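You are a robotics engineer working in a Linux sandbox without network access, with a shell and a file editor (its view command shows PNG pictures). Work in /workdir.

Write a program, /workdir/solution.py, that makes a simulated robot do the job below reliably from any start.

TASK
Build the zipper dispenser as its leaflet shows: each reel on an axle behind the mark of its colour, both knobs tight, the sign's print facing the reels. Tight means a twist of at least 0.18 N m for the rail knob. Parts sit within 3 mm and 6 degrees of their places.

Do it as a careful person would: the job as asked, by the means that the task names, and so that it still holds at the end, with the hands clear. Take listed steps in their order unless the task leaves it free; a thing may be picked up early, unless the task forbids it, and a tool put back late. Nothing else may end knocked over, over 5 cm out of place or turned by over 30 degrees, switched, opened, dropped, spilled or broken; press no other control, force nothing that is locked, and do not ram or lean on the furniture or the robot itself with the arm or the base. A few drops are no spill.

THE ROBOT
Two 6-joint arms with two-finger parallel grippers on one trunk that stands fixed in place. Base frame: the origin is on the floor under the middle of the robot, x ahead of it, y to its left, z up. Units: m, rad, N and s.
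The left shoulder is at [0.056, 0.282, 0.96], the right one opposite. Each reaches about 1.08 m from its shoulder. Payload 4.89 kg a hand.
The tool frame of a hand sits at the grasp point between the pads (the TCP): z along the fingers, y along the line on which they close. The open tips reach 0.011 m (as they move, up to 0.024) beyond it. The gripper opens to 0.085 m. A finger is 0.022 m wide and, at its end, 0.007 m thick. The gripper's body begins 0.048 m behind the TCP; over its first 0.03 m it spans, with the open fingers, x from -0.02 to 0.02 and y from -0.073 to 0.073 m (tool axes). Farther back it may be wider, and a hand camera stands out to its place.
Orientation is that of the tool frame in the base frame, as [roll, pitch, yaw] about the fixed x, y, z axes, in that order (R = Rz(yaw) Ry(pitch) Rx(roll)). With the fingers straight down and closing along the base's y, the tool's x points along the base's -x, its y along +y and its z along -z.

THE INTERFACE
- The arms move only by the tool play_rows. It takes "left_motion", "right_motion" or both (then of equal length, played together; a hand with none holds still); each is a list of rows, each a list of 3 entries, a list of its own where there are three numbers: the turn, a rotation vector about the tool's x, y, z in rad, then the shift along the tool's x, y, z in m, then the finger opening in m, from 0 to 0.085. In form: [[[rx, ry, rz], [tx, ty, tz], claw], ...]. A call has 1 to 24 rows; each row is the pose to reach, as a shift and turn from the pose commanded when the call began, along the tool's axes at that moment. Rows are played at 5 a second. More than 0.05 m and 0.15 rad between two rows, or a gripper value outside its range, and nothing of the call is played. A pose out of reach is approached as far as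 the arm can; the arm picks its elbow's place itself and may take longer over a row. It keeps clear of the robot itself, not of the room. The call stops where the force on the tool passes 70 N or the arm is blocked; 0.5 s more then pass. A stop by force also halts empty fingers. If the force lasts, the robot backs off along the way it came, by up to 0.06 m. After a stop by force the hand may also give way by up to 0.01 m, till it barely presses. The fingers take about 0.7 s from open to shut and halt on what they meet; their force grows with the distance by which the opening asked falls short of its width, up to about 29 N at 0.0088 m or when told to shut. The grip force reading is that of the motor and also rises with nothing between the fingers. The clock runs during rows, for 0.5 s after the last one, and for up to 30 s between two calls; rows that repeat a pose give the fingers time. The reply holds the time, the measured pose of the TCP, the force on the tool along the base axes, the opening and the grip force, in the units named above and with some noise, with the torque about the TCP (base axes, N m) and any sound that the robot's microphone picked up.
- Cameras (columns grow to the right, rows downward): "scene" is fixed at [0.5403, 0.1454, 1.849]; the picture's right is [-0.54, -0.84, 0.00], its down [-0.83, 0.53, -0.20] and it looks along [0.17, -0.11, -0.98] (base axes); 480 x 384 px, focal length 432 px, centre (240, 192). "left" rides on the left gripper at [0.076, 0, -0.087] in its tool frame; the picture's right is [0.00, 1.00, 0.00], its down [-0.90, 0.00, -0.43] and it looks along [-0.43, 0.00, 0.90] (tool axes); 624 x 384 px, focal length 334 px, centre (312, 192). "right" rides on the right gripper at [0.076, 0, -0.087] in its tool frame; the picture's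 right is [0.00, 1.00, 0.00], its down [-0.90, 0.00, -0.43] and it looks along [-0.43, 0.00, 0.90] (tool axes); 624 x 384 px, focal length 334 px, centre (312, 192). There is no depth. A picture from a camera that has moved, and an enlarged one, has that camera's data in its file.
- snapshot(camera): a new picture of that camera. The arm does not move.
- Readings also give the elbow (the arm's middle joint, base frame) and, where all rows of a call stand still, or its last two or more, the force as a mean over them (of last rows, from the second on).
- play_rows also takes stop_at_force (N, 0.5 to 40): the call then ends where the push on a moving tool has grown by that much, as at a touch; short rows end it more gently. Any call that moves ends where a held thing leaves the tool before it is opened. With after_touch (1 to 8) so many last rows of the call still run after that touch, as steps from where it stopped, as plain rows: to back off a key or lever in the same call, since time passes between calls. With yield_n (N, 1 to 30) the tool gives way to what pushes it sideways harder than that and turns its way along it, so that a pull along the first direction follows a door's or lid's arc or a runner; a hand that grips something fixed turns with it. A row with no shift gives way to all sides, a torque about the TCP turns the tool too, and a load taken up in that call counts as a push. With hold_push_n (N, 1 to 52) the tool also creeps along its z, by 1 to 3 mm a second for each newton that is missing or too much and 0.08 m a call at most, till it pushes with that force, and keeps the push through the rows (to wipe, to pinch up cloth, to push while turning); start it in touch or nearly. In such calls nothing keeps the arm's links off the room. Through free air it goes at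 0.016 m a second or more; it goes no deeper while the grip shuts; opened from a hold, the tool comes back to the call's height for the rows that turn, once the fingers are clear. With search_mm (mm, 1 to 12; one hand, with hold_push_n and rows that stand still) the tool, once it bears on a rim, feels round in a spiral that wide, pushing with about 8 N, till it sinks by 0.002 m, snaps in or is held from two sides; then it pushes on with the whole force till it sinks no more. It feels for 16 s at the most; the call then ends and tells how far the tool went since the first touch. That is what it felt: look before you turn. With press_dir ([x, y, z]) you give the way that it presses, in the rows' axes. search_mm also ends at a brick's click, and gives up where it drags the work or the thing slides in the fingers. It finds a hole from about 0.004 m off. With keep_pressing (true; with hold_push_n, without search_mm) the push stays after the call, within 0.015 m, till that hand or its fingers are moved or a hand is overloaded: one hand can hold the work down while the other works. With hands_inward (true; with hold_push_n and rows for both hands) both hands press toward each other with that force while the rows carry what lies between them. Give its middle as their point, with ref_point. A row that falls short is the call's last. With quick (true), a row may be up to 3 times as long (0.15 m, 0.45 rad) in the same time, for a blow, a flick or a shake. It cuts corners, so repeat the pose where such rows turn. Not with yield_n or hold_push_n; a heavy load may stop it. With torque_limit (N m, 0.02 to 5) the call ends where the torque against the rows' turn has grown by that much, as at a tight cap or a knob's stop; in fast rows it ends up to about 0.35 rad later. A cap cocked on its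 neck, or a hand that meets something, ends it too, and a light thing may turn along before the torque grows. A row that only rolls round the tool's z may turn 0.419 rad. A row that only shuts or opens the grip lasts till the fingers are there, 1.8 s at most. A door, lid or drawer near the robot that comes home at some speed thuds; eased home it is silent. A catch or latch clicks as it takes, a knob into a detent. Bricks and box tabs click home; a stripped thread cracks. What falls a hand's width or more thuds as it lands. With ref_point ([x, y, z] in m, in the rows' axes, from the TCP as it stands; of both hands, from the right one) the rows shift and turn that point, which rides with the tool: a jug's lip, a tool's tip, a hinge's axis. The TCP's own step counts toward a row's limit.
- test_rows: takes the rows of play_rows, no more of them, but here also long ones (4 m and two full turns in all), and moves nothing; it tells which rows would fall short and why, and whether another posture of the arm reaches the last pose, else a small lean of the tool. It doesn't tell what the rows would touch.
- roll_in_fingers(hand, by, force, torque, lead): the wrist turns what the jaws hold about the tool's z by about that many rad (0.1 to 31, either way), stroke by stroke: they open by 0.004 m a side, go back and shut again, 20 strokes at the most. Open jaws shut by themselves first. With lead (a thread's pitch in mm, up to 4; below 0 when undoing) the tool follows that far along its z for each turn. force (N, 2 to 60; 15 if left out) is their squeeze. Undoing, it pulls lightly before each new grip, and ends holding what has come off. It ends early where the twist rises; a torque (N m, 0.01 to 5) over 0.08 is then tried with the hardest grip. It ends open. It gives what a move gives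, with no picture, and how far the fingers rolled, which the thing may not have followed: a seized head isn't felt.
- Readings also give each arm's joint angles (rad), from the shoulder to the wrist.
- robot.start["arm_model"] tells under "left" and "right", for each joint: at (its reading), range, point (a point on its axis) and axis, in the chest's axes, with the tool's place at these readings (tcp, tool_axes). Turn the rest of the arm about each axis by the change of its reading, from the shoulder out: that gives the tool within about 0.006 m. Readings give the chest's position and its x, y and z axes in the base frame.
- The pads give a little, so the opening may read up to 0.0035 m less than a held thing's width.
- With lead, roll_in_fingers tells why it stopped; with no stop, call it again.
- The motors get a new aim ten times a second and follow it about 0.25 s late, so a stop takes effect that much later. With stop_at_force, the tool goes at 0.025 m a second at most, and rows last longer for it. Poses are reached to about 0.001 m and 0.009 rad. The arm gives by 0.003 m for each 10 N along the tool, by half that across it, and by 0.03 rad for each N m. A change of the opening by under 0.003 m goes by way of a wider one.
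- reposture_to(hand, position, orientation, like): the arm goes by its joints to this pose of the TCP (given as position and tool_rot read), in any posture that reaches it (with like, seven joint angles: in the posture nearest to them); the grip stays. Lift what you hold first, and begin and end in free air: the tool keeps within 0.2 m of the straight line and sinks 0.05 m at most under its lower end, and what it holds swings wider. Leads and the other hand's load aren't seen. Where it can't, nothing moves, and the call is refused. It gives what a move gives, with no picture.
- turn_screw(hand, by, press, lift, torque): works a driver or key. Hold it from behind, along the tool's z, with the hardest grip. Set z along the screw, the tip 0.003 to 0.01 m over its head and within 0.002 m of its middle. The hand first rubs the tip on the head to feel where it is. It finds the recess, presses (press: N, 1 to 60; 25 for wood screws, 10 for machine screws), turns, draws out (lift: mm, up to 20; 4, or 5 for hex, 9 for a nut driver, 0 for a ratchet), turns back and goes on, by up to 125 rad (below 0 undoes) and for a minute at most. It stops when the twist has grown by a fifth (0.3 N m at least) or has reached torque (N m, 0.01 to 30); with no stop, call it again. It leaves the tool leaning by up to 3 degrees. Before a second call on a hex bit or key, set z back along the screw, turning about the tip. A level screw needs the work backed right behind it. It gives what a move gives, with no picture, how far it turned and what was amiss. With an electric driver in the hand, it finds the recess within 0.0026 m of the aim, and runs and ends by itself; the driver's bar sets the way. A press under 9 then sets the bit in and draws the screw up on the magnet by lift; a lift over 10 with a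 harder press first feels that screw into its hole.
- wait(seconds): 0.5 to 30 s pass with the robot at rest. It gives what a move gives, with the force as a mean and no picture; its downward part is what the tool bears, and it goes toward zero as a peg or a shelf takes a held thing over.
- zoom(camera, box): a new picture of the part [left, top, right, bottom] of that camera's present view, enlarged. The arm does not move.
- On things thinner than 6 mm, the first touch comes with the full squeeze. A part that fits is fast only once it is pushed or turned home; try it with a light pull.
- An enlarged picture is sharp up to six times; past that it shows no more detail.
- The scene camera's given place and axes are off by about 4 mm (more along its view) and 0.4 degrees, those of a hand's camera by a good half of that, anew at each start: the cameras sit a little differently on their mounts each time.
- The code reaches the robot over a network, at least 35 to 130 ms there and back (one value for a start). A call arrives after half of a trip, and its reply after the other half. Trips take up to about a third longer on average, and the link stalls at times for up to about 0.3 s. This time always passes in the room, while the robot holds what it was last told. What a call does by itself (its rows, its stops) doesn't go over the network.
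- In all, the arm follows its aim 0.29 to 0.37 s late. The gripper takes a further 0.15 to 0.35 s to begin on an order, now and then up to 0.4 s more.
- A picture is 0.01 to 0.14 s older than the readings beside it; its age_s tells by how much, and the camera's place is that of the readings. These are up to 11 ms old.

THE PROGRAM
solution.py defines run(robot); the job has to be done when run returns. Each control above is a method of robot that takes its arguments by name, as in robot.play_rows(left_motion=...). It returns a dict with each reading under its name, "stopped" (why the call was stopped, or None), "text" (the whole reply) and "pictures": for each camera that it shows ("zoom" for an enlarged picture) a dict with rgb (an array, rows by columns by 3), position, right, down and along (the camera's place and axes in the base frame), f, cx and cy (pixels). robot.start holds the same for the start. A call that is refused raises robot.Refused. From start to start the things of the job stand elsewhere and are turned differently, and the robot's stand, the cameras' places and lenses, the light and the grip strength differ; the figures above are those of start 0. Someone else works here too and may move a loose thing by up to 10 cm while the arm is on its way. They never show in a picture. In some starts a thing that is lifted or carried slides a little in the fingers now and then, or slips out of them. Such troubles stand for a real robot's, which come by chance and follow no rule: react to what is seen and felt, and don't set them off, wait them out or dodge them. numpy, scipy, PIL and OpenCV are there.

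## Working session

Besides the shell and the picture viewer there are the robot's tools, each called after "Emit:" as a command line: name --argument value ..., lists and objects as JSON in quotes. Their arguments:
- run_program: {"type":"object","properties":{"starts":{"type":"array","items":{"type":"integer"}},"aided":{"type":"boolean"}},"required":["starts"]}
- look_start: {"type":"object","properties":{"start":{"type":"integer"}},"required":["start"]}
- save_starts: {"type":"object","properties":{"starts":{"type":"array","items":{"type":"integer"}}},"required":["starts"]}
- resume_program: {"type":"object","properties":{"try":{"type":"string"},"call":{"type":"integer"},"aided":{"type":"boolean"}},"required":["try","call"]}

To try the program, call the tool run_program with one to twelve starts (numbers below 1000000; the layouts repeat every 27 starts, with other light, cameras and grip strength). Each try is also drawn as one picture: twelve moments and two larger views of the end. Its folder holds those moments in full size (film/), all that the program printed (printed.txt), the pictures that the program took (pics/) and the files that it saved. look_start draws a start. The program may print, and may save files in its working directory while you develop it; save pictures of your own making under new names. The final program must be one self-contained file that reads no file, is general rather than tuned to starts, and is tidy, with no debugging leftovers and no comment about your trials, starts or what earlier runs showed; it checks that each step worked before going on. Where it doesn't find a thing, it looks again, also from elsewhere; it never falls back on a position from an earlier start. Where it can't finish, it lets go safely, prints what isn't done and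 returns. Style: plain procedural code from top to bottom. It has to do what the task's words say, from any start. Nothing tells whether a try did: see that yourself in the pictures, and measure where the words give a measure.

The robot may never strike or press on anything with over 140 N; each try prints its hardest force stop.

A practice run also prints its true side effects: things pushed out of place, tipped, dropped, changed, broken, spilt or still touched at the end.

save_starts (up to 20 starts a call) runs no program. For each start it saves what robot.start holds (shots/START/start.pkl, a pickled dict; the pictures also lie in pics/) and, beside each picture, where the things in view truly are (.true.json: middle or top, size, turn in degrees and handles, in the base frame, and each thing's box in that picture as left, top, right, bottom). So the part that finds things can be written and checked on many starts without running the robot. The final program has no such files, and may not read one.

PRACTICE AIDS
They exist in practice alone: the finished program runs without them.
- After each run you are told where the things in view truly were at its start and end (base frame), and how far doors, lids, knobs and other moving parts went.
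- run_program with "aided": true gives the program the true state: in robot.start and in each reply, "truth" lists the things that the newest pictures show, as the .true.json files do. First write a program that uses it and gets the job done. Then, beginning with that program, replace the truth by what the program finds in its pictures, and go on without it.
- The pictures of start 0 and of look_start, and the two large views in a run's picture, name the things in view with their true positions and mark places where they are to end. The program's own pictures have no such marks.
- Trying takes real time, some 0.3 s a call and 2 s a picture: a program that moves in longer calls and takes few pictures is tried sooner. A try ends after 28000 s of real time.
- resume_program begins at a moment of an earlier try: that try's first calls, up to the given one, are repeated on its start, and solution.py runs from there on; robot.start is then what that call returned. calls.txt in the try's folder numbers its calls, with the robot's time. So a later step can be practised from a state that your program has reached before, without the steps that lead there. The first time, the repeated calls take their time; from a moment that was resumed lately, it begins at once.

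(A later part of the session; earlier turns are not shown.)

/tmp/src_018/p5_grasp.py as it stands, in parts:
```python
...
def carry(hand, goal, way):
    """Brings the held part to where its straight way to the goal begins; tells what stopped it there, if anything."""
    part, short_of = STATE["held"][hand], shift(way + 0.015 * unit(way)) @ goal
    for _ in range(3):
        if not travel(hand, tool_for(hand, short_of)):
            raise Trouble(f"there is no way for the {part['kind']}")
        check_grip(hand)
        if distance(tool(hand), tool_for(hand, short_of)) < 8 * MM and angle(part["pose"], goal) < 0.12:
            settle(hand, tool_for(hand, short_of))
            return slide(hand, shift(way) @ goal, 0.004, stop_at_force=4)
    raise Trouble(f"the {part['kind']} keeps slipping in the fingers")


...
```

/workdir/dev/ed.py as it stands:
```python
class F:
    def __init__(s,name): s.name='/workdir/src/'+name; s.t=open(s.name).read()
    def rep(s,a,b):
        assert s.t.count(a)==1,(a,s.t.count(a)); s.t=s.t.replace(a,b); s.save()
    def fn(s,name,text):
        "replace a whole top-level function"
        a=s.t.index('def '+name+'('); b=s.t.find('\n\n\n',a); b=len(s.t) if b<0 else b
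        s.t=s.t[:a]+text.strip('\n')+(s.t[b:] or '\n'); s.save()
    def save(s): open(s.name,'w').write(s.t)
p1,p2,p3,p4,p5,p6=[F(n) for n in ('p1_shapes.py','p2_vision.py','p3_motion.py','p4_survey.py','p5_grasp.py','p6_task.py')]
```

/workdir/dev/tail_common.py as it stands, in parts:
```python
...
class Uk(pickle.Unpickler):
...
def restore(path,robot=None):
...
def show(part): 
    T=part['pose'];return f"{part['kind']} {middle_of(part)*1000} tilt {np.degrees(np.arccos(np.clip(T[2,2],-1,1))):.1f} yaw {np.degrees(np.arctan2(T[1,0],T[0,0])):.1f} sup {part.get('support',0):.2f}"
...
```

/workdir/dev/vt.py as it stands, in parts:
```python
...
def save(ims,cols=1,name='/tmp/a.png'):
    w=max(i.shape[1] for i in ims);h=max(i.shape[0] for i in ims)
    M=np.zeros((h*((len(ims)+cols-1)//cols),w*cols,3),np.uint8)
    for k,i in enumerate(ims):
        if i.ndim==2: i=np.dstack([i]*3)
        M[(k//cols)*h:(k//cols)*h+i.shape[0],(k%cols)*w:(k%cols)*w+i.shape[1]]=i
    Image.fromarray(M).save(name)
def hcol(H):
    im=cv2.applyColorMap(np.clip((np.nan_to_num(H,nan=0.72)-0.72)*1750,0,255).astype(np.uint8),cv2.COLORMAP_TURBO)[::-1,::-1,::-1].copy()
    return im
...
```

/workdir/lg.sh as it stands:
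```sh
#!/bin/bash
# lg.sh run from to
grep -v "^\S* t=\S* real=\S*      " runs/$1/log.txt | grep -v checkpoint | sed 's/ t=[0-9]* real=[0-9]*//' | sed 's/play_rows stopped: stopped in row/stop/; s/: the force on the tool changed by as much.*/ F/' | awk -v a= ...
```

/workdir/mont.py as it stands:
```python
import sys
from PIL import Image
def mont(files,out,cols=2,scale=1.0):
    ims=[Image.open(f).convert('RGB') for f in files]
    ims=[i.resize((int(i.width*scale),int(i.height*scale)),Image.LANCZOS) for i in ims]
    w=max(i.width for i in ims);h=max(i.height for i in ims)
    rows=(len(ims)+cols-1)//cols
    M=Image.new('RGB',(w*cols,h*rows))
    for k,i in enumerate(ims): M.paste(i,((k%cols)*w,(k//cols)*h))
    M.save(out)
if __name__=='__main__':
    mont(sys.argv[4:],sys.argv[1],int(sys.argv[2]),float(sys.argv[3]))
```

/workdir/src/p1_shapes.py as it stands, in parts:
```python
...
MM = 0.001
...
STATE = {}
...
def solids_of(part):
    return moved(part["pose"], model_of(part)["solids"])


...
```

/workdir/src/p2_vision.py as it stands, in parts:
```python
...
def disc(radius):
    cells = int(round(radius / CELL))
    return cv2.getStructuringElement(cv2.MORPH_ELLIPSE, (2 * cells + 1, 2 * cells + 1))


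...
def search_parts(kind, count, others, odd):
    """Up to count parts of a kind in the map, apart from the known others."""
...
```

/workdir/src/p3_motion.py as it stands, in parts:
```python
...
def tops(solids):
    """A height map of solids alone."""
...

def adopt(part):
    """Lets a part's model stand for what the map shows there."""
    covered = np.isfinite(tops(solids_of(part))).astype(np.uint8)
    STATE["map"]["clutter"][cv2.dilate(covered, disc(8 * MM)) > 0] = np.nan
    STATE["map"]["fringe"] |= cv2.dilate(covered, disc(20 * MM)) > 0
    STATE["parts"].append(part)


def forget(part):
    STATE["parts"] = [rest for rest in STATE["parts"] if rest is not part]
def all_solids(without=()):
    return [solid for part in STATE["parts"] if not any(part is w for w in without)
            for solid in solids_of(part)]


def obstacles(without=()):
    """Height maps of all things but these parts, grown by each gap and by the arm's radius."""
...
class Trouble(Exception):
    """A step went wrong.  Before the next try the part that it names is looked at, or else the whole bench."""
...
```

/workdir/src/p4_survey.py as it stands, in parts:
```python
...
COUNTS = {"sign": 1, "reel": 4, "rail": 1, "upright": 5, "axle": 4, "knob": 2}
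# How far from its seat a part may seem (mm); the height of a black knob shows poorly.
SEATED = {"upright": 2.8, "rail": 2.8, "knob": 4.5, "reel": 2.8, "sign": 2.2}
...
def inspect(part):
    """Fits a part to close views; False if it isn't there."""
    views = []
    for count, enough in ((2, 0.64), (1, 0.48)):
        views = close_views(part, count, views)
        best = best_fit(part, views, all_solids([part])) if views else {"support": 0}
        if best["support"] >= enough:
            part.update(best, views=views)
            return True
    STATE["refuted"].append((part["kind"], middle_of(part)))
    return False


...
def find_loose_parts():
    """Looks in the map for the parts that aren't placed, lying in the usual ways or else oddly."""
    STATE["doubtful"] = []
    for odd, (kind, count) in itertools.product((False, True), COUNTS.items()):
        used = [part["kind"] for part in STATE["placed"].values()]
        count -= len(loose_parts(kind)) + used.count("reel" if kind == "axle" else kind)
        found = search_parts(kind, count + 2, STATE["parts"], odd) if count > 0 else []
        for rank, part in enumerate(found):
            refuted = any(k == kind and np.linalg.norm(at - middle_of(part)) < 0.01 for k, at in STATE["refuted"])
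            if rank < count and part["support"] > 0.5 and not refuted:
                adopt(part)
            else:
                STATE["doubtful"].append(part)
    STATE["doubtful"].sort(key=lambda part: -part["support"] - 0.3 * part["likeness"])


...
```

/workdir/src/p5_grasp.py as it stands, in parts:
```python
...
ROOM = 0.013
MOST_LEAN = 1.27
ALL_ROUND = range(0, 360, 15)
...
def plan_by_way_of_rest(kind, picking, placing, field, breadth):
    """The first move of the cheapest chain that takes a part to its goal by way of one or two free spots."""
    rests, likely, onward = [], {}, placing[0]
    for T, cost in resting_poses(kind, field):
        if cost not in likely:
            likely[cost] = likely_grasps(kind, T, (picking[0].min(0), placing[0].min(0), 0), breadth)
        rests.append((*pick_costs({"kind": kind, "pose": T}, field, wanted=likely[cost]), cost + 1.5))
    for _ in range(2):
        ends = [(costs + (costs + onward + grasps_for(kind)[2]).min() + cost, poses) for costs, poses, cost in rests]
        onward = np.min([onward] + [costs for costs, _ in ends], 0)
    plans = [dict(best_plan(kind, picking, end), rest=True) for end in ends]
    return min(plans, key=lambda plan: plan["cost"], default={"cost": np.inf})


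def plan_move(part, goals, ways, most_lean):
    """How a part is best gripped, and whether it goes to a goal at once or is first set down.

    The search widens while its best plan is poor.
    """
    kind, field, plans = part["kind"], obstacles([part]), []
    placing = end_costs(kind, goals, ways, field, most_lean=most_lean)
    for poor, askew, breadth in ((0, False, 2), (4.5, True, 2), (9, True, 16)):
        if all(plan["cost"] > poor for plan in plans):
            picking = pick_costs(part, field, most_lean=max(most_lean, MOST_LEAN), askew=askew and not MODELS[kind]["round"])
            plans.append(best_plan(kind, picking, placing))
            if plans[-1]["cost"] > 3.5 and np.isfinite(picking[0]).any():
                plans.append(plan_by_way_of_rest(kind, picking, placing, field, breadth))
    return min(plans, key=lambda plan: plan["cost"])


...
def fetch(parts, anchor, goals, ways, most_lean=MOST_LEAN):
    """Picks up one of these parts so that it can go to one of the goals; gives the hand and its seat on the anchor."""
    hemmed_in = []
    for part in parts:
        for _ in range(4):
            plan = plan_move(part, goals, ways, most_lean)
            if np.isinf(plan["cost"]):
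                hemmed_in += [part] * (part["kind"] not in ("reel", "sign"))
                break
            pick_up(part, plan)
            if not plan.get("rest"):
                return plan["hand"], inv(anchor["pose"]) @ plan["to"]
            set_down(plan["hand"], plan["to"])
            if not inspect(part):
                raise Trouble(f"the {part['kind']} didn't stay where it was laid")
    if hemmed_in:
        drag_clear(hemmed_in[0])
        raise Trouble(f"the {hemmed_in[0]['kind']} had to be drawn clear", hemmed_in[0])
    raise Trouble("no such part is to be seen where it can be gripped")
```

```bash
cd /workdir && sed -i 's/^MOST_LEAN = 1.27/MOST_LEAN = 1.15/' src/p5_grasp.py && cat > /tmp/e.py <<'EOF'
exec(open('/workdir/dev/ed.py').read())
p5.rep('''by way of one or two free spots."""''','''by way of up to three free spots."""''')
p5.rep("    for _ in range(2):\n        ends = [","    for _ in range(3):\n        ends = [")
p5.rep("    for part in parts:\n        for _ in range(4):","    for part in parts:\n        for _ in range(5):")
EOF
python3 /tmp/e.py; ls runs/020_start10/ck_* runs/020_start7/ck_* | sed 's/.*runs.//' | tr '\n' ' '; cat dev/tail_log.py | head -120
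```

```text
020_start10/ck_161_upright.pkl 020_start10/ck_188_upright.pkl 020_start10/ck_221_upright.pkl 020_start10/ck_253_upright.pkl 020_start10/ck_285_upright.pkl 020_start10/ck_297_clear_hands.pkl 020_start10/ck_29_clear_hands.pkl 020_start10/ck_302_upright.pkl 020_start10/ck_405_clear_hands.pkl 020_start10/ck_407_clear_hands.pkl 020_start10/ck_541_upright.pkl 020_start10/ck_559_clear_hands.pkl 020_start10/ck_560_clear_hands.pkl 020_start10/ck_702_upright.pkl 020_start10/ck_720_clear_hands.pkl 020_start10/ck_722_clear_hands.pkl 020_start7/ck_183_upright.pkl 020_start7/ck_213_upright.pkl 020_start7/ck_251_clear_hands.pkl 020_start7/ck_256_clear_hands.pkl 020_start7/ck_29_clear_hands.pkl 020_start7/ck_412_upright.pkl 020_start7/ck_438_clear_hands.pkl 020_start7/ck_448_clear_hands.pkl 020_start7/ck_604_upright.pkl 020_start7/ck_624_clear_hands.pkl 020_start7/ck_634_clear_hands.pkl DEV['dir']=os.getcwd();DEV['logfile']=open('log.txt','a')
def wrap(name,after):
    f=globals()[name]
    def g(*a,**k):
        t=time.process_time();r=f(*a,**k);after(r,time.process_time()-t,*a,**k);return r
    g.__name__=name;globals()[name]=g
def after_inspect(r,t,part):
    log('inspect',r,show(part),f'cpu {t:.1f}')
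    overlay('inspect_'+part['kind'],DEV['views'][-3:] if not r else part['views'],[part],all_solids([part]))
wrap('inspect',after_inspect)
DEV['views']=[]
def after_picture(r,t,*a,**k): DEV['views']=DEV['views'][-3:]+[r]
wrap('picture',after_picture)
def after_refit(r,t,part,views,others,slack,axes=None,*a,**k):
    who=sys._getframe(2).f_code.co_name
    if who not in ('take_hold','is_seated','follow'): return
    axes=shift(middle_of(part)) if axes is None else axes
    d=inv(axes)@r['pose']@inv(part['pose'])@axes
    log(' refit',who,part['kind'],f"sup {r['support']:.2f}",'moved',(middle_of(r)-middle_of(part))@axes[:3,:3]*1000,np.degrees(turn_vector(d)),*[f"{v['camera'][0]} {v['support']:.2f} {(spot(v['correction'],middle_of(part))-middle_of(part))*1000}" for v in views if 'correction' in v])
    anchor=sys._getframe(2).f_locals.get('anchor',STATE['base'] if who=='is_seated' else None)
    if len(views)<=4 and who!='follow': overlay(who+'_'+part['kind'],views,[r]+([anchor] if anchor else []),all_solids([p for p in STATE['parts'] if p is anchor or (p['kind']==part['kind'] and distance(p['pose'],part['pose'])<0.012)]))
wrap('refit',after_refit)
def after_fingers(r,t,hand,views,others,at,good):
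    r,slipped=r
    f=sys._getframe(2);who=f.f_code.co_name;part=STATE['held'][hand]
    d=inv(at)@r['pose']@inv(part['grip']);q=inv(at)@r['pose']@inv(part['square grip'])
    log(' fingers',who,part['kind'],'SLIPPED' if slipped else '',f"n {r['shown']}",f"sup {r['support']:.2f} w {float(reading(hand,'grip_width'))*1000:.1f}",'moved',(middle_of(r)-middle_of(dict(part,pose=at@part['grip'])))@at[:3,:3]*1000,np.degrees(turn_vector(d)),'off square %.1f'%np.degrees(np.linalg.norm(turn_vector(q))),*[f"{v['camera'][0]} {v['support']:.2f} {(spot(v['correction'],middle_of(part))-middle_of(part))*1000}" for v in views if 'correction' in v],f'cpu {t:.0f}')
    anchor=f.f_locals.get('anchor')
    overlay(who+'_'+part['kind'],views,[r]+([anchor] if anchor else []),all_solids([part,anchor]) if anchor else others)
wrap('find_in_fingers',after_fingers)
def after_lean(r,t,part,*a):
    if r and sys._getframe(2).f_code.co_name=='is_seated':
        b=max(r,key=lambda p:p['support']);log('  lean fit',f"sup {b['support']:.2f}",(middle_of(b)-middle_of(part))@part['pose'][:3,:3]*1000,np.degrees(turn_vector(inv(part['pose'])@b['pose'])))
wrap('leaning_fits',after_lean)
def after_wiggle(r,t,hand,way): log('  wiggle',reading(hand,'ft_force'))
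wrap('wiggle',after_wiggle)
def after_let(r,t,hand): log('  let go',hand)
wrap('let_go',after_let)
_take_hold=take_hold
def take_hold(part,plan):
    G=plan['from']@inv(plan['grip']);H=plan['to']@inv(plan['grip'])
    log('plan',plan['hand'],f"cost {plan['cost']:.2f} w {plan['width']*1000:.0f}",'rest' if plan.get('rest') else '','z pick',G[:3,2]*100,'z place',H[:3,2]*100,'tcp in part',inv(plan['grip'])[:3,3]*1000,'to',plan['to'][:3,3]*1000,'skew %.0f'%np.degrees(offness(part,plan['from'])[1]))
    _take_hold(part,plan)
    log(' picked, width',reading(plan['hand'],'grip_width')*1000,'force',reading(plan['hand'],'ft_force'))
def after_survey(r,t):
    log('survey',len(STATE['map']['views']),f'cpu {t:.0f}')
    for p in STATE['parts']: log('    ',show(p),f"lik {p.get('likeness',0):.2f}")
    for p in STATE['doubtful']:
        if p['support']>0.4: log('     ?',show(p),f"lik {p.get('likeness',0):.2f}")
    H=obstacles()[0]
    im=cv2.applyColorMap(np.clip((H-0.72)*1300,0,255).astype(np.uint8),cv2.COLORMAP_TURBO)[::-1,::-1]
    cv2.imwrite(f"map{DEV['calls']}.png",np.hstack([im,np.clip(STATE['map']['colours']*220,0,255).astype(np.uint8)[::-1,::-1,::-1]]))
wrap('survey',after_survey)
def after_push(r,t,hand,*a,**k): log('  push left %.1f'%(r*1000),reading(hand,'ft_force'),reading(hand,'moment')*1000)
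wrap('push',after_push)
def after_axle_in(r,t,reel): log('  axle_in',r)
wrap('axle_in',after_axle_in)
def after_plan(r,t,part,*a): log(f'  plan_move cost {r["cost"]:.2f} cpu {t:.0f}')
wrap('plan_move',after_plan)
def after_claw(r,t,hand,o):
    if sys._getframe(2).f_code.co_name=='centre_axle': log('  pinch',o*1000,r*1000)
wrap('set_claw',after_claw)
def after_seated(r,t,part,views):
    if not r: log('  NOT SEATED',show(part))
wrap('is_seated',after_seated)
class Trouble(Exception):
    def __init__(s,m,part=None):
        super().__init__(m);s.part=part;log('TROUBLE',m)
def before(name):
    f=globals()[name]
    def g(*a):
        log('=====',name,a);checkpoint(name[4:] if a else name);return f(*a)
    g.__name__=name;globals()[name]=g
for n in ('fit_upright','fit_rail','fit_knob','fit_reel','fit_sign','clear_hands'): before(n)
STEPS={(globals()[f.__name__],at):name for (f,at),name in STEPS.items()}
_run=run
def run(robot):
    import traceback
    try: _run(robot)
    except Exception: log(traceback.format_exc());print(traceback.format_exc()[-600:])
    log('END',len(STATE['placed']))
def resume_from(paths,skip=True):
    "makes run() go on from the checkpoint that suits the start"
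    import glob
    def begin(robot):
        best=None
        for p in paths:
            p=glob.glob('/workdir/runs/'+p+'*.pkl')[0]
            r=Uk(open(p,'rb')).load()['readings']
            d=abs(r['t']-robot.start['t'])/100+sum(np.linalg.norm(np.subtract(r[h+'_position'],robot.start[h+'_position'])) for h in HANDS)
            if best is None or d<best[0]: best=(d,p)
        Uk.memo_.clear();restore(best[1],robot);log('resumed',best)
    globals()['begin']=begin
    for name in ('survey','clear_hands') if skip else ():
        def once(name=name,f=globals()[name]): globals()[name]=f
        globals()[name]=once
def after_wander(r,t,hand,*a): log('  wander',hand,None if r is None else len(r),f'margin {a[-1]*1000:.0f} cpu {t:.1f}')
wrap('wander',after_wander)
def after_drag(r,t,part): log('  dragged',show(part))
wrap('drag_clear',after_drag)
def after_print(r,t,sign): log('  print',show(sign))
wrap('print_forward',after_print)
```

```bash
cd /workdir && for k in upright rail knob axle reel sign; do echo -n "$k T: "; grep -h "inspect True $k" runs/019*/log.txt runs/020*/log.txt | sed 's/.*sup \([0-9.]*\).*/\1/' | sort -n | head -12 | tr '\n' ' '; echo -n " n="; grep -h "inspect True $k" runs/019*/log.txt runs/020*/log.txt | wc -l; done; echo survey; for k in upright rail knob axle reel sign; do echo -n "$k: "; grep -h "real=[0-9]*\]      $k" runs/019*/log.txt runs/020*/log.txt | sed 's/.*sup \([0-9.]*\).*/\1/' | sort -n | head -12 | tr '\n' ' '; echo; done; echo doubtful; grep  "      ? " runs/019*/log.txt runs/020*/log.txt | sed 's/runs.//; s/.log.txt.*?//' | sort -t' ' -k2,2 | awk '{print}' | sort -u | head -50
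```

```text
upright T: 0.64 0.66 0.69 0.69 0.71 0.71 0.72 0.72 0.72 0.73 0.74 0.74  n=86
rail T: 0.66 0.67 0.69 0.74 0.75 0.75 0.79 0.83 0.85 0.87 0.89 0.90  n=13
knob T: 0.65 0.66 0.67 0.68 0.68 0.69 0.71 0.72 0.72 0.73 0.73 0.74  n=20
axle T: 0.64 0.66 0.67 0.69 0.69 0.70 0.71 0.71 0.72 0.73 0.74 0.74  n=46
reel T: 0.71 0.72 0.72 0.73 0.74 0.74 0.75 0.76 0.77 0.78 0.79 0.79  n=79
sign T: 0.71 0.78 0.80 0.80 0.80 0.83 0.83 0.84 0.84 0.84 0.86 0.87  n=14
survey
upright: 0.52 0.63 0.63 0.63 0.66 0.67 0.68 0.68 0.70 0.70 0.70 0.71 
rail: 0.70 0.71 0.73 0.74 0.75 0.75 0.75 0.76 0.76 0.77 0.77 0.79 
knob: 0.60 0.68 0.69 0.69 0.69 0.69 0.70 0.70 0.70 0.71 0.71 0.72 
axle: 0.51 0.51 0.52 0.54 0.55 0.55 0.55 0.57 0.59 0.60 0.60 0.60 
reel: 0.54 0.55 0.55 0.56 0.56 0.58 0.59 0.59 0.60 0.60 0.60 0.60 
sign: 0.53 0.60 0.61 0.62 0.71 0.74 0.74 0.75 0.75 0.75 0.76 0.77 
doubtful
019_start0 axle [1033.7  -26.5  826.9] tilt 89.8 yaw 1.7 sup 0.43 lik 0.62
019_start0 axle [851.8 434.9 759.4] tilt 91.1 yaw 89.6 sup 0.59 lik 0.70
019_start0 axle [867.  402.5 754.1] tilt 90.6 yaw 90.2 sup 0.60 lik 0.64
019_start1 axle [1083.6   30.6  852.2] tilt 76.8 yaw -52.0 sup 0.40 lik 0.65
019_start1 axle [1106.9  224.3  823.6] tilt 121.9 yaw 49.1 sup 0.53 lik 0.69
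019_start1 sign [1082.8  226.8  825.2] tilt 28.6 yaw 179.4 sup 0.49 lik 0.41
019_start1 sign [1100.9  217.6  833.6] tilt 68.5 yaw 175.3 sup 0.49 lik 0.38
019_start1 upright [ 761.5 -283.2  752.7] tilt 91.8 yaw 179.7 sup 0.44 lik 0.63
019_start2 axle [ 646.1 -321.8  747.7] tilt 89.5 yaw 89.7 sup 0.44 lik 0.47
019_start2 axle [ 682.  -136.1  767.1] tilt 90.0 yaw 179.6 sup 0.48 lik 0.85
019_start2 axle [ 694.2 -135.   767.1] tilt 89.0 yaw -1.9 sup 0.46 lik 0.89
019_start2 axle [1062.1 -103.8  802.9] tilt 92.4 yaw 7.3 sup 0.61 lik 0.68
019_start2 axle [749.  397.1 764.5] tilt 89.5 yaw 88.6 sup 0.59 lik 0.73
019_start2 axle [852.9 397.2 763.3] tilt 87.9 yaw -131.3 sup 0.58 lik 0.73
019_start5 axle [734.5 279.3 764.1] tilt 89.0 yaw 86.5 sup 0.60 lik 0.80
019_start5 axle [734.7 318.1 763.4] tilt 89.3 yaw -37.4 sup 0.61 lik 0.65
019_start5 axle [748.6 318.  763.6] tilt 90.8 yaw 90.5 sup 0.53 lik 0.80
019_start5 axle [852.  399.6 761.4] tilt 89.0 yaw 89.7 sup 0.56 lik 0.82
019_start5 axle [926.6 444.4 748.9] tilt 78.3 yaw 18.4 sup 0.42 lik 0.68
019_start5 knob [ 713.  -275.   758.8] tilt 74.0 yaw 136.3 sup 0.48 lik 0.47
019_start5 sign [ 911.6 -269.6  827.8] tilt 5.8 yaw 179.8 sup 0.41 lik 0.65
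019_start6 axle [ 713.5 -103.9  766.3] tilt 89.7 yaw -90.2 sup 0.50 lik 0.81
019_start6 axle [ 713.5 -103.9  766.4] tilt 89.5 yaw -89.6 sup 0.49 lik 0.70
019_start7 axle [ 693.2 -233.4  758.7] tilt 91.3 yaw -0.4 sup 0.51 lik 0.70
019_start7 axle [ 694.9 -234.1  763.3] tilt 89.8 yaw -0.0 sup 0.50 lik 0.72
019_start7 axle [ 695.4 -233.9  766. ] tilt 89.3 yaw -0.0 sup 0.50 lik 0.69
019_start7 axle [ 695.6 -234.1  765.7] tilt 90.4 yaw 0.1 sup 0.51 lik 0.72
019_start7 axle [ 713.4 -214.4  759.9] tilt 90.8 yaw 90.1 sup 0.41 lik 0.40
019_start7 axle [1037.     6.1  787.6] tilt 155.4 yaw 43.5 sup 0.68 lik 0.83
019_start7 axle [1043.5 -101.6  840.4] tilt 81.8 yaw 179.7 sup 0.60 lik 0.63
019_start7 axle [1055.2  -13.1  812.7] tilt 105.2 yaw 3.3 sup 0.50 lik 0.69
019_start7 axle [1060.3   89.5  827.5] tilt 90.1 yaw -0.3 sup 0.49 lik 0.69
019_start7 axle [1062.1   75.   799.1] tilt 150.3 yaw 9.2 sup 0.51 lik 0.73
019_start7 axle [1065.7 -114.2  819.9] tilt 80.6 yaw -40.6 sup 0.57 lik 0.69
019_start7 axle [1070.    49.6  835. ] tilt 159.3 yaw 103.2 sup 0.46 lik 0.69
019_start7 axle [651.5 219.1 764.9] tilt 91.2 yaw -164.7 sup 0.47 lik 0.84
019_start7 axle [653.1 218.6 767. ] tilt 93.1 yaw 3.7 sup 0.47 lik 0.81
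019_start7 axle [653.2 218.6 766.7] tilt 91.1 yaw -1.0 sup 0.49 lik 0.80
019_start7 sign [ 896.9 -296.2  827.9] tilt 5.8 yaw 0.1 sup 0.80 lik 0.77
019_start7 sign [ 900.4 -358.5  825.7] tilt 3.9 yaw -179.2 sup 0.46 lik 0.68
019_start7 sign [ 932.  -368.4  831.4] tilt 21.6 yaw -179.8 sup 0.46 lik 0.63
019_start7 upright [ 715.  -282.7  755.9] tilt 90.4 yaw 180.0 sup 0.41 lik 0.58
019_start7 upright [ 715.2 -276.7  757.4] tilt 89.5 yaw -0.4 sup 0.41 lik 0.56
019_start7 upright [ 720.3 -282.8  754.8] tilt 90.8 yaw 180.0 sup 0.40 lik 0.56
019_start7 upright [ 796.  -263.5  753.2] tilt 89.8 yaw 89.7 sup 0.44 lik 0.35
019_start7 upright [ 799.6 -245.9  755.4] tilt 87.6 yaw 0.2 sup 0.40 lik 0.53
019_start7 upright [ 799.8 -251.1  756.4] tilt 90.2 yaw -179.9 sup 0.41 lik 0.56
019_start7 upright [ 799.8 -251.2  756.6] tilt 90.6 yaw -179.7 sup 0.40 lik 0.52
019_start7 upright [ 799.9 -251.3  756.9] tilt 92.4 yaw -179.6 sup 0.44 lik 0.55
019_start7 upright [1040.3  -77.3  781.1] tilt 89.7 yaw -0.5 sup 0.46 lik 0.35
```

```bash
cd /workdir && cat > /tmp/t4.py <<'EOF'
exec(open('/workdir/dev/vt.py').read())
np.set_printoptions(precision=0)
for run in sys.argv[1:]:
    ck=sorted(glob.glob(f'/workdir/runs/{run}/ck_*_upright.pkl'),key=lambda f:int(f.split('ck_')[1].split('_')[0]))[0]
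    Uk.memo_.clear();restore(ck)
    others=[p for p in STATE['parts'] if p['kind'] in('base','sign','reel','rail')]
    t=time.time()
    r=search_parts('upright',7,others,False)
    print(run,round(time.time()-t),flush=True)
    for p in r: print('   ',show(p),f"lik {p['likeness']:.2f}")
EOF
(python3 /tmp/t4.py 020_start1 020_start3 020_start7 020_start8 019_start0 > /tmp/o1.txt &  python3 /tmp/t4.py 020_start9 020_start10 020_start11 019_start2 019_start5 019_start6 > /tmp/o2.txt; wait); cat /tmp/o1.txt /tmp/o2.txt | sed 's/upright //' | awk '/start/{print;next}{ s=$(NF-2)+0; if (s<0.72) print; else printf "ok(%s,%s) ", $(NF-2),$NF}'
```

```text
020_start1 24
ok(0.83,0.87) ok(0.79,0.81) ok(0.79,0.78) ok(0.76,0.78) ok(0.73,0.80)     [ 774. -283.  753.] tilt 91.2 yaw -179.7 sup 0.42 lik 0.65
    [ 848. -261.  754.] tilt 87.2 yaw -0.8 sup 0.39 lik 0.64
020_start3 28
ok(0.85,0.89) ok(0.83,0.88) ok(0.78,0.92) ok(0.80,0.84) ok(0.77,0.80)     [ 712. -147.  752.] tilt 90.4 yaw -0.1 sup 0.38 lik 0.66
    [ 805. -169.  754.] tilt 90.6 yaw 179.8 sup 0.39 lik 0.63
020_start7 29
ok(0.83,0.85) ok(0.81,0.84) ok(0.84,0.68) ok(0.79,0.84) ok(0.81,0.65)     [ 807. -267.  753.] tilt 90.6 yaw 179.9 sup 0.49 lik 0.63
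    [ 807. -332.  752.] tilt 90.6 yaw 180.0 sup 0.47 lik 0.63
020_start8 25
ok(0.89,0.73) ok(0.84,0.85) ok(0.82,0.90) ok(0.89,0.66) ok(0.76,0.83)     [ 807. -169.  755.] tilt 91.8 yaw -179.8 sup 0.41 lik 0.61
    [ 721. -161.  754.] tilt 96.4 yaw -0.6 sup 0.41 lik 0.50
019_start0 32
ok(0.82,0.87) ok(0.80,0.89) ok(0.80,0.86) ok(0.78,0.85) ok(0.76,0.87)     [ 722. -183.  751.] tilt 92.5 yaw -179.5 sup 0.45 lik 0.62
    [ 799. -147.  757.] tilt 88.4 yaw -0.1 sup 0.43 lik 0.63
020_start9 20
ok(0.72,0.86) ok(0.73,0.83) ok(0.72,0.81)     [ 802. -197.  789.] tilt 0.5 yaw -180.0 sup 0.66 lik 0.82
    [ 860. -125.  785.] tilt 32.7 yaw 86.4 sup 0.67 lik 0.58
    [ 798. -247.  754.] tilt 90.7 yaw 179.7 sup 0.39 lik 0.53
    [ 720. -146.  757.] tilt 90.6 yaw -0.2 sup 0.38 lik 0.51
020_start10 26
ok(0.91,0.95) ok(0.85,0.86) ok(0.89,0.68) ok(0.80,0.90) ok(0.76,0.87)     [ 722. -146.  752.] tilt 90.4 yaw -0.0 sup 0.44 lik 0.61
    [ 799. -145.  757.] tilt 92.0 yaw 0.1 sup 0.41 lik 0.61
020_start11 24
ok(0.83,0.87) ok(0.82,0.85) ok(0.79,0.86) ok(0.76,0.83)     [ 717. -133.  789.] tilt 0.6 yaw -0.0 sup 0.70 lik 0.83
    [ 806. -169.  754.] tilt 90.9 yaw 179.9 sup 0.40 lik 0.61
    [ 722. -178.  751.] tilt 91.1 yaw -0.1 sup 0.42 lik 0.53
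019_start2 24
ok(0.73,0.86)     [ 762. -316.  789.] tilt 0.4 yaw -93.1 sup 0.70 lik 0.89
    [961. -44. 752.] tilt 90.3 yaw 86.6 sup 0.71 lik 0.64
    [ 956. -198.  780.] tilt 0.3 yaw 103.9 sup 0.63 lik 0.87
    [ 606. -147.  779.] tilt 0.1 yaw 68.2 sup 0.63 lik 0.83
    [ 805. -147.  757.] tilt 90.5 yaw 0.1 sup 0.40 lik 0.62
    [ 720. -183.  756.] tilt 92.7 yaw 179.8 sup 0.41 lik 0.55
019_start5 23
ok(0.77,0.87)     [ 642. -303.  787.] tilt 0.3 yaw 0.8 sup 0.70 lik 0.83
    [ 717. -132.  789.] tilt 0.3 yaw 0.1 sup 0.68 lik 0.83
    [ 973. -248.  777.] tilt 0.6 yaw 25.7 sup 0.67 lik 0.70
    [ 806. -146.  754.] tilt 90.1 yaw -0.1 sup 0.43 lik 0.62
    [ 745. -253.  771.] tilt 92.6 yaw -170.3 sup 0.40 lik 0.57
    [ 807. -242.  758.] tilt 94.4 yaw -8.6 sup 0.22 lik 0.44
019_start6 27
ok(0.89,0.89) ok(0.81,0.82) ok(0.77,0.87) ok(0.79,0.81)     [ 799. -234.  752.] tilt 91.7 yaw -179.2 sup 0.38 lik 0.64
    [969. -44. 772.] tilt 53.8 yaw -178.1 sup 0.40 lik 0.52
    [ 796. -165.  755.] tilt 88.9 yaw 89.8 sup 0.38 lik 0.51
```

```bash
cd /workdir && cat > /tmp/e.py <<'EOF'
exec(open('/workdir/dev/ed.py').read())
p3.fn('adopt','''
def adopt(part):
    """Lets a part's model stand for what the map shows there; whatever stands on the base stays in the map."""
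    top, clutter = tops(solids_of(part)), STATE["map"]["clutter"]
    near = cv2.dilate(top, disc(8 * MM))
    clutter[(near > 0) & ~((part["kind"] == "base") & (clutter > near + 12 * MM))] = np.nan
    STATE["map"]["fringe"] |= cv2.dilate(top, disc(20 * MM)) > 0
    STATE["parts"].append(part)
''')
p4.rep('''# How far from its seat''','''# How well a fit has to be borne out; the racks' edges are much like an upright's.
CREDIBLE = collections.defaultdict(lambda: 0.49, upright=0.56)
# How far from its seat''')
p4.rep("((2, 0.64), (1, 0.48))",'((2, 0.64), (1, CREDIBLE[part["kind"]]))')
p4.rep('part["support"] > 0.5 and not refuted','part["support"] > CREDIBLE[kind] and not refuted')
p5.rep('''    for poor, askew, breadth in''','''    if np.isinf(placing[0].min()):
        raise Trouble(f"there is no room at the {kind}'s place")
    for poor, askew, breadth in''')
EOF
python3 /tmp/e.py; cat > /tmp/t5.py <<'EOF'
exec(open('/workdir/dev/vt.py').read())
ims=[]
for ck in sys.argv[1:]:
    Uk.memo_.clear();restore(glob.glob(f'/workdir/runs/{ck}*.pkl')[0])
    ch=STATE['map'];parts=STATE['parts'];STATE['parts']=[]
    ch['clutter']=np.where(ch['known'],ch['heights'],np.nan);ch['fringe'][:]=False
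    for p in parts: adopt(p)
    a=obstacles()[0];t=cv2.dilate(tops(all_solids()),disc(0.002));m=tops(solids_of(STATE['base']))>0
    print(ck,((a>t+0.004)&m).sum())
    ims.append(hcol(a)[110:260,260:460])
save(ims,4)
EOF
python3 /tmp/t5.py 020_start7/ck_183 020_start7/ck_412 020_start7/ck_604 020_start10/ck_161 020_start10/ck_541 020_start10/ck_702 $(for r in 020_start1 020_start3 020_start8 020_start9 020_start11 019_start0 019_start2 019_start5 019_start6; do ls runs/$r/ck_*_upright.pkl | sed 's/runs.//; s/_upright.pkl//' | sort -t_ -k3 -n | head -1; done)
```

```text
020_start7/ck_183 0
020_start7/ck_412 3346
020_start7/ck_604 3346
020_start10/ck_161 0
020_start10/ck_541 0
020_start10/ck_702 0
020_start1/ck_164 0
020_start3/ck_161 0
020_start8/ck_163 0
020_start9/ck_161 0
020_start11/ck_161 0
019_start0/ck_164 0
019_start2/ck_161 0
019_start5/ck_163 0
019_start6/ck_161 0
```

View /tmp/a.png

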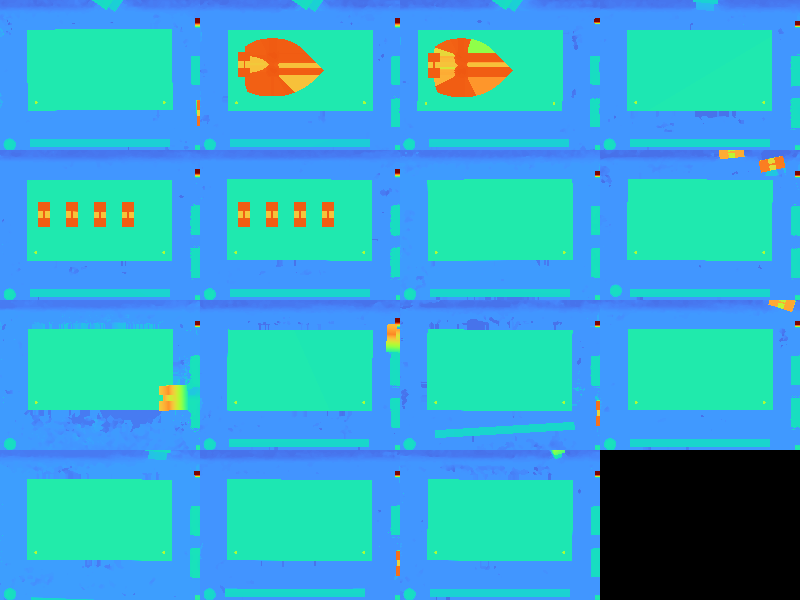

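```bash
cd /workdir && ./lg.sh 020_start1 0 9999 200 | grep -n -B14 -A8 "TROUBLE" | grep -v "refit\|push left" | cut -d- -f2- | head -40; echo ------; ./lg.sh 020_start3 0 9999 200 | grep -B22 -A6 "TROUBLE" | grep -v "refit follow" | head -50
```

```text
[708]  fingers take_aim reel  n 279 sup 0.88 w 25.9 moved [-0.3  0.   0.7] [-0.1 -0.  -0. ] off square 0.2 l 0.87 [-0.5 -0.5  0.5] r 0.59 [ 0.8 -0.3  0. ] cpu 0
[714]   let go left
[716] ===== fit_sign ((67, 0, 0),)
[721] inspect True sign [ 946.2 -297.3  827.1] tilt 5.6 yaw -0.1 sup 0.80 cpu 1.8
[721]   print sign [ 946.2 -297.3  827.1] tilt 5.6 yaw -0.1 sup 0.80
[721]   plan_move cost 2.90 cpu 1
[721] plan right cost 2.90 w 5  z pick [  3.8  49.5 -86.8] z place [ -0.1  50.  -86.6] tcp in part [ -0.  -47.5 148. ] to [919.4 -27.6 757.2] skew 7
[727]  picked, width 6.5 force [-5.5 -0.5  2.2]
[729]  fingers check_grip sign SLIPPED n 44 sup 0.61 w 4.9 moved [-0.5 -0.   0.9] [ 0.4  0.3 -0.8] off square 1.4 cpu 0
269:[729] TROUBLE there is no way for the sign
[729] ===== clear_hands ()
[731]  fingers check_grip sign SLIPPED n 46 sup 0.78 w 4.9 moved [-14.   -5.1 -19.5] [ 1.8 -9.4 -0.5] off square 9.3 cpu 1
[736]  fingers check_grip sign SLIPPED n 326 sup 0.81 w 4.9 moved [-1.  -5.3 -1.4] [ 1.6 -0.2 -0.5] off square 0.1 cpu 2
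[741]     stop 14 (right hand) F
[743]   let go right
[748] inspect True sign [ 961.1 -297.6  823.2] tilt 2.3 yaw -4.7 sup 0.83 cpu 0.9
[748] ===== fit_sign ((67, 0, 0),)
------
[323] plan left cost 1.46 w 16  z pick [ -0.1  34.1 -94. ] z place [  0.   34.2 -94. ] tcp in part [ 0.   8.6 33.5] to [738.   72.6 770.4] skew 0
[327]  refit take_hold rail sup 0.91 moved [0.8 0.  0.5] [0.  0.  0.1]
[330]  picked, width 16.1 force [0.4 0.2 0.4]
[332]  fingers check_grip rail  n 47 sup 0.71 w 16.1 moved [-0.1  0.5  0.3] [ 0.  -0.1  0. ] off square 0.3 cpu 0
[334]  fingers check_grip rail  n 47 sup 0.80 w 16.1 moved [ 0.   0.6 -0.1] [ 0.  -0.1  0. ] off square 0.3 cpu 0
[337]   wander right 4 margin 10 cpu 0.5
[341]   wander right 4 margin 10 cpu 0.8
[344]  fingers take_aim rail  n 207 sup 0.84 w 16.1 moved [0.7 0.8 1.6] [ 0.   0.2 -0.1] off square 0.1 l 0.78 [-1.7 -0.6  0. ] r 0.82 [-0.8 -0.1 -0.2] r 0.78 [-0.2 -0.2  0.2] cpu 0
[348]     stop 3 (left hand) F
[348]   push left -0.2 [-0.1  0.7  0.7] [-30. -20. -10.]
[350]   let go left
[352]  refit is_seated rail sup 0.86 moved [-0.5  0.8 -0.3] [ 0.   0.9 -0.1] l 0.76 [-1.5 -0.7 -0.3] r 0.75 [-0.9 -0.6  0.3]
[352] ===== fit_knob ((-65, 128, 0),)
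[357] inspect True knob [661.6 240.5 757.7] tilt 0.0 yaw 0.0 sup 0.72 cpu 4.0
[357]   plan_move cost 0.43 cpu 0
[357] plan left cost 0.43 w 25  z pick [  -0.    0. -100.] z place [  -0.   -0. -100.] tcp in part [ 0.   0.  31.6] to [738.2 200.6 784.4] skew 0
[360]  refit take_hold knob sup 0.70 moved [-0.   0.7  0. ] [ 0. -0.  0.]
[363]  picked, width 26.200000000000003 force [-0.8  0.2  0.3]
[365]  fingers check_grip knob  n 38 sup 0.71 w 26.2 moved [-0.7  0.1  0.3] [ 0.  -0.1  0. ] off square 0.4 cpu 0
[367]  fingers check_grip knob  n 38 sup 0.64 w 26.2 moved [-0.7  0.2  0.3] [-0.  -0.1  0. ] off square 0.4 cpu 0
[374] TROUBLE the right arm stopped on its way: out of reach
[374] ===== clear_hands ()
[374]   wander right 4 margin 10 cpu 1.6
[378]  fingers check_grip knob  n 38 sup 0.75 w 26.2 moved [-0.6  0.   0.2] [ 0.  -0.1  0. ] off square 0.4 cpu 0
[382]     stop 7 (left hand) F
[382]   push left 0.1 [ 0.4 -0.5 -0.2] [30. 30.  0.]
[384]   let go left
--
[891] ===== fit_sign ((67, 0, 0),)
[896] inspect True sign [ 897.  -197.6  826.1] tilt 5.8 yaw -0.2 sup 0.86 cpu 1.1
[896]   print sign [ 897.  -197.6  826.1] tilt 5.8 yaw -0.2 sup 0.86
[896]   plan_move cost 1.31 cpu 0
[896] plan right cost 1.31 w 5  z pick [ -8.7  49.9 -86.2] z place [  0.8  50.  -86.6] tcp in part [ -0.  -27.5 148. ] to [865.1  68.9 756.4] skew 0
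[900]  refit take_hold sign sup 0.78 moved [-0.2 -0.  -0.2] [ 0.  -0.2 -0. ]
[903]  picked, width 4.6 force [0.1 0.1 0.2]
[905]  fingers check_grip sign  n 58 sup 0.78 w 4.6 moved [-0.5  0.1 -0. ] [-0.   0.4  0. ] off square 0.4 cpu 0
[907]  fingers check_grip sign  n 56 sup 0.80 w 4.6 moved [-0.6  0.  -0.4] [-0.  1.  0.] off square 1.0 cpu 0
[915]  fingers take_aim sign  n 169 sup 0.70 w 4.6 moved [-0.7  0.4 -1. ] [-0.1  0.2 -0.1] off square 0.2 r 0.78 [ 0.5  0.1 -0. ] l 0.81 [-0.2  0.5 -0.2] l 0.89 [-0.6  0.7 -1. ] cpu 1
[918]   push left 0.2 [ 0.7 -0.2 -1. ] [ 10. -30.  40.]
[919]     stop 11 (right hand) F
[921]   push left -1.0 [-0.8 -0.4  3.7] [ 60. 100.   0.]
[923]   let go right
[925]  refit is_seated sign sup 0.67 moved [-6.1  1.2 -1.5] [-0.3 -3.3  1.5] l 0.74 [-0.5  0.3 -0.7] r 0.72 [ 0.5 -0.3  0.3]
[925]   lean fit sup 0.89 [-3.9  0.8 -1. ] [-0.2 -3.5 -0.1]
[932]  refit is_seated sign sup 0.62 moved [-6.6  0.3 -1.1] [ 0.3 -1.6  0.1] l 0.69 [-0.1  0.3 -0.4] l 0.65 [-0.4  0.5 -0.6] l 0.69 [-0.3  0.3 -0.7]
[932]   lean fit sup 0.78 [-4.1 -0.2 -0.9] [ 0.2 -3.5  0.1]
[932]   NOT SEATED sign [865.2  68.9 831.4] tilt 0.0 yaw -0.9 sup 0.86
[932] TROUBLE the sign doesn't sit in its place
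[932] ===== clear_hands ()
[938] inspect True sign [862.4  69.4 829.9] tilt 3.4 yaw -1.0 sup 0.84 cpu 1.4
```

```bash
cd /workdir && cat > /tmp/e.py <<'EOF'
exec(open('/workdir/dev/ed.py').read())
p3.fn('adopt','''
def adopt(part):
    """Lets a part's model stand for what the map shows there; whatever stands on the base stays in the map."""
    top, clutter = tops(solids_of(part)), STATE["map"]["clutter"]
    near, seen = cv2.dilate(top, disc(8 * MM)), clutter.copy()
    clutter[near > 0] = np.nan
    if part["kind"] == "base":
        clutter[top > 0] = np.where(seen > near + 12 * MM, seen, STATE["map"]["tray"])[top > 0]
    STATE["map"]["fringe"] |= cv2.dilate(top, disc(20 * MM)) > 0
    STATE["parts"].append(part)
''')
EOF
python3 /tmp/e.py; python3 /tmp/t5.py 020_start7/ck_412 020_start10/ck_541 020_start1/ck_164 020_start11/ck_161; ./lg.sh 020_start1 748 9999 200 | grep -v "refit follow"| head -30; cd runs/020_start1; python3 ../../mont.py /tmp/b.png 2 0.8 o0721_inspect* o0724* o0729* o0731* o0736* o0748_insp* 2>&1 | tail -1; sed -n '727,745p' calls.txt
```

```text
020_start7/ck_412 404
020_start10/ck_541 0
020_start1/ck_164 0
020_start11/ck_161 0
[748] inspect True sign [ 961.1 -297.6  823.2] tilt 2.3 yaw -4.7 sup 0.83 cpu 0.9
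[748] ===== fit_sign ((67, 0, 0),)
[752] inspect True sign [ 961.  -297.1  823.2] tilt 2.2 yaw -4.8 sup 0.87 cpu 0.9
[752]   print sign [ 961.  -297.1  823.2] tilt 2.2 yaw -4.8 sup 0.87
[752]   plan_move cost 1.96 cpu 0
[752] plan right cost 1.96 w 5  z pick [  7.6  49.6 -86.5] z place [ -0.1  50.  -86.6] tcp in part [ -0.  -47.5 148. ] to [919.4 -27.6 757.2] skew 0
[755]  refit take_hold sign sup 0.77 moved [0.6 0.3 0.5] [-0.3  0.1 -0. ]
[758]  picked, width 4.8 force [-0.7  0.1 -0.5]
[760]  fingers check_grip sign  n 64 sup 0.78 w 4.8 moved [ 0.3 -0.8 -0.2] [-0.4 -0.2 -0.4] off square 0.6 cpu 0
[762]  fingers check_grip sign  n 64 sup 0.66 w 4.8 moved [ 0.1 -0.6 -0.1] [-0.3 -0.1 -0.3] off square 0.4 cpu 0
[769]  fingers take_aim sign  n 163 sup 0.80 w 4.8 moved [ 0.4 -0.8 -1.1] [-0.1 -0.  -0.2] off square 0.2 r 0.70 [-0.7 -0.6  0. ] l 0.75 [-0.4  0.3  0.3] l 0.70 [ 0.1 -0.2 -0.1] cpu 0
[772]   push left -0.9 [-1.   0.6 -1.1] [ 0. 40.  0.]
[773]     stop 10 (right hand) F
[775]     stop 9 (right hand) F
[775]   push left -0.9 [ 0.1 -0.9 -0.1] [ 10. -40.  10.]
[777]   let go right
[779]  refit is_seated sign sup 0.84 moved [-0.  -1.6 -1. ] [ 0.2  0.  -0.2] l 0.78 [ 0.3 -0.7  0.1] r 0.77 [-0.7 -0.2  0.3]
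[779]   lean fit sup 0.76 [-0.1 -1.1  3.1] [ 0.1  0.  -0.1]
[779] ===== clear_hands ()
[806]  refit is_seated reel sup 0.69 moved [-0.6  0.8 -0.5] [ 0.3 -0.1  0. ]
[806]  refit is_seated reel sup 0.80 moved [-0.1 -0.2  0.7] [-0.3  0.  -0. ]
[806]  refit is_seated reel sup 0.79 moved [ 0.1 -0.2  1.1] [ 0.1 -0.1  0. ]
[806]  refit is_seated reel sup 0.82 moved [-0.3  0.4  0.4] [ 0.1 -0.2 -0. ]
[806]  refit is_seated sign sup 0.78 moved [ 0.1  1.  -0.4] [-0. -0. -0.]
[806]   lean fit sup 0.79 [ 0.1  0.8 -0.4] [-0. -0. -0.]
[806] ===== clear_hands ()
[806] END 13
727 1866.4 s play_rows
728 1869.0 s play_rows
729 1869.1 s zoom
730 1871.0 s play_rows
731 1871.1 s zoom
732 1876.7 s play_rows
733 1876.9 s zoom
734 1882.3 s play_rows
735 1883.5 s play_rows
736 1883.7 s zoom
737 1891.2 s play_rows
738 1893.2 s play_rows
739 1895.3 s play_rows
740 1900.5 s play_rows
741 1903.9 s play_rows
742 1905.7 s play_rows
743 1908.1 s play_rows
744 1912.6 s play_rows
745 1916.7 s play_rows
```

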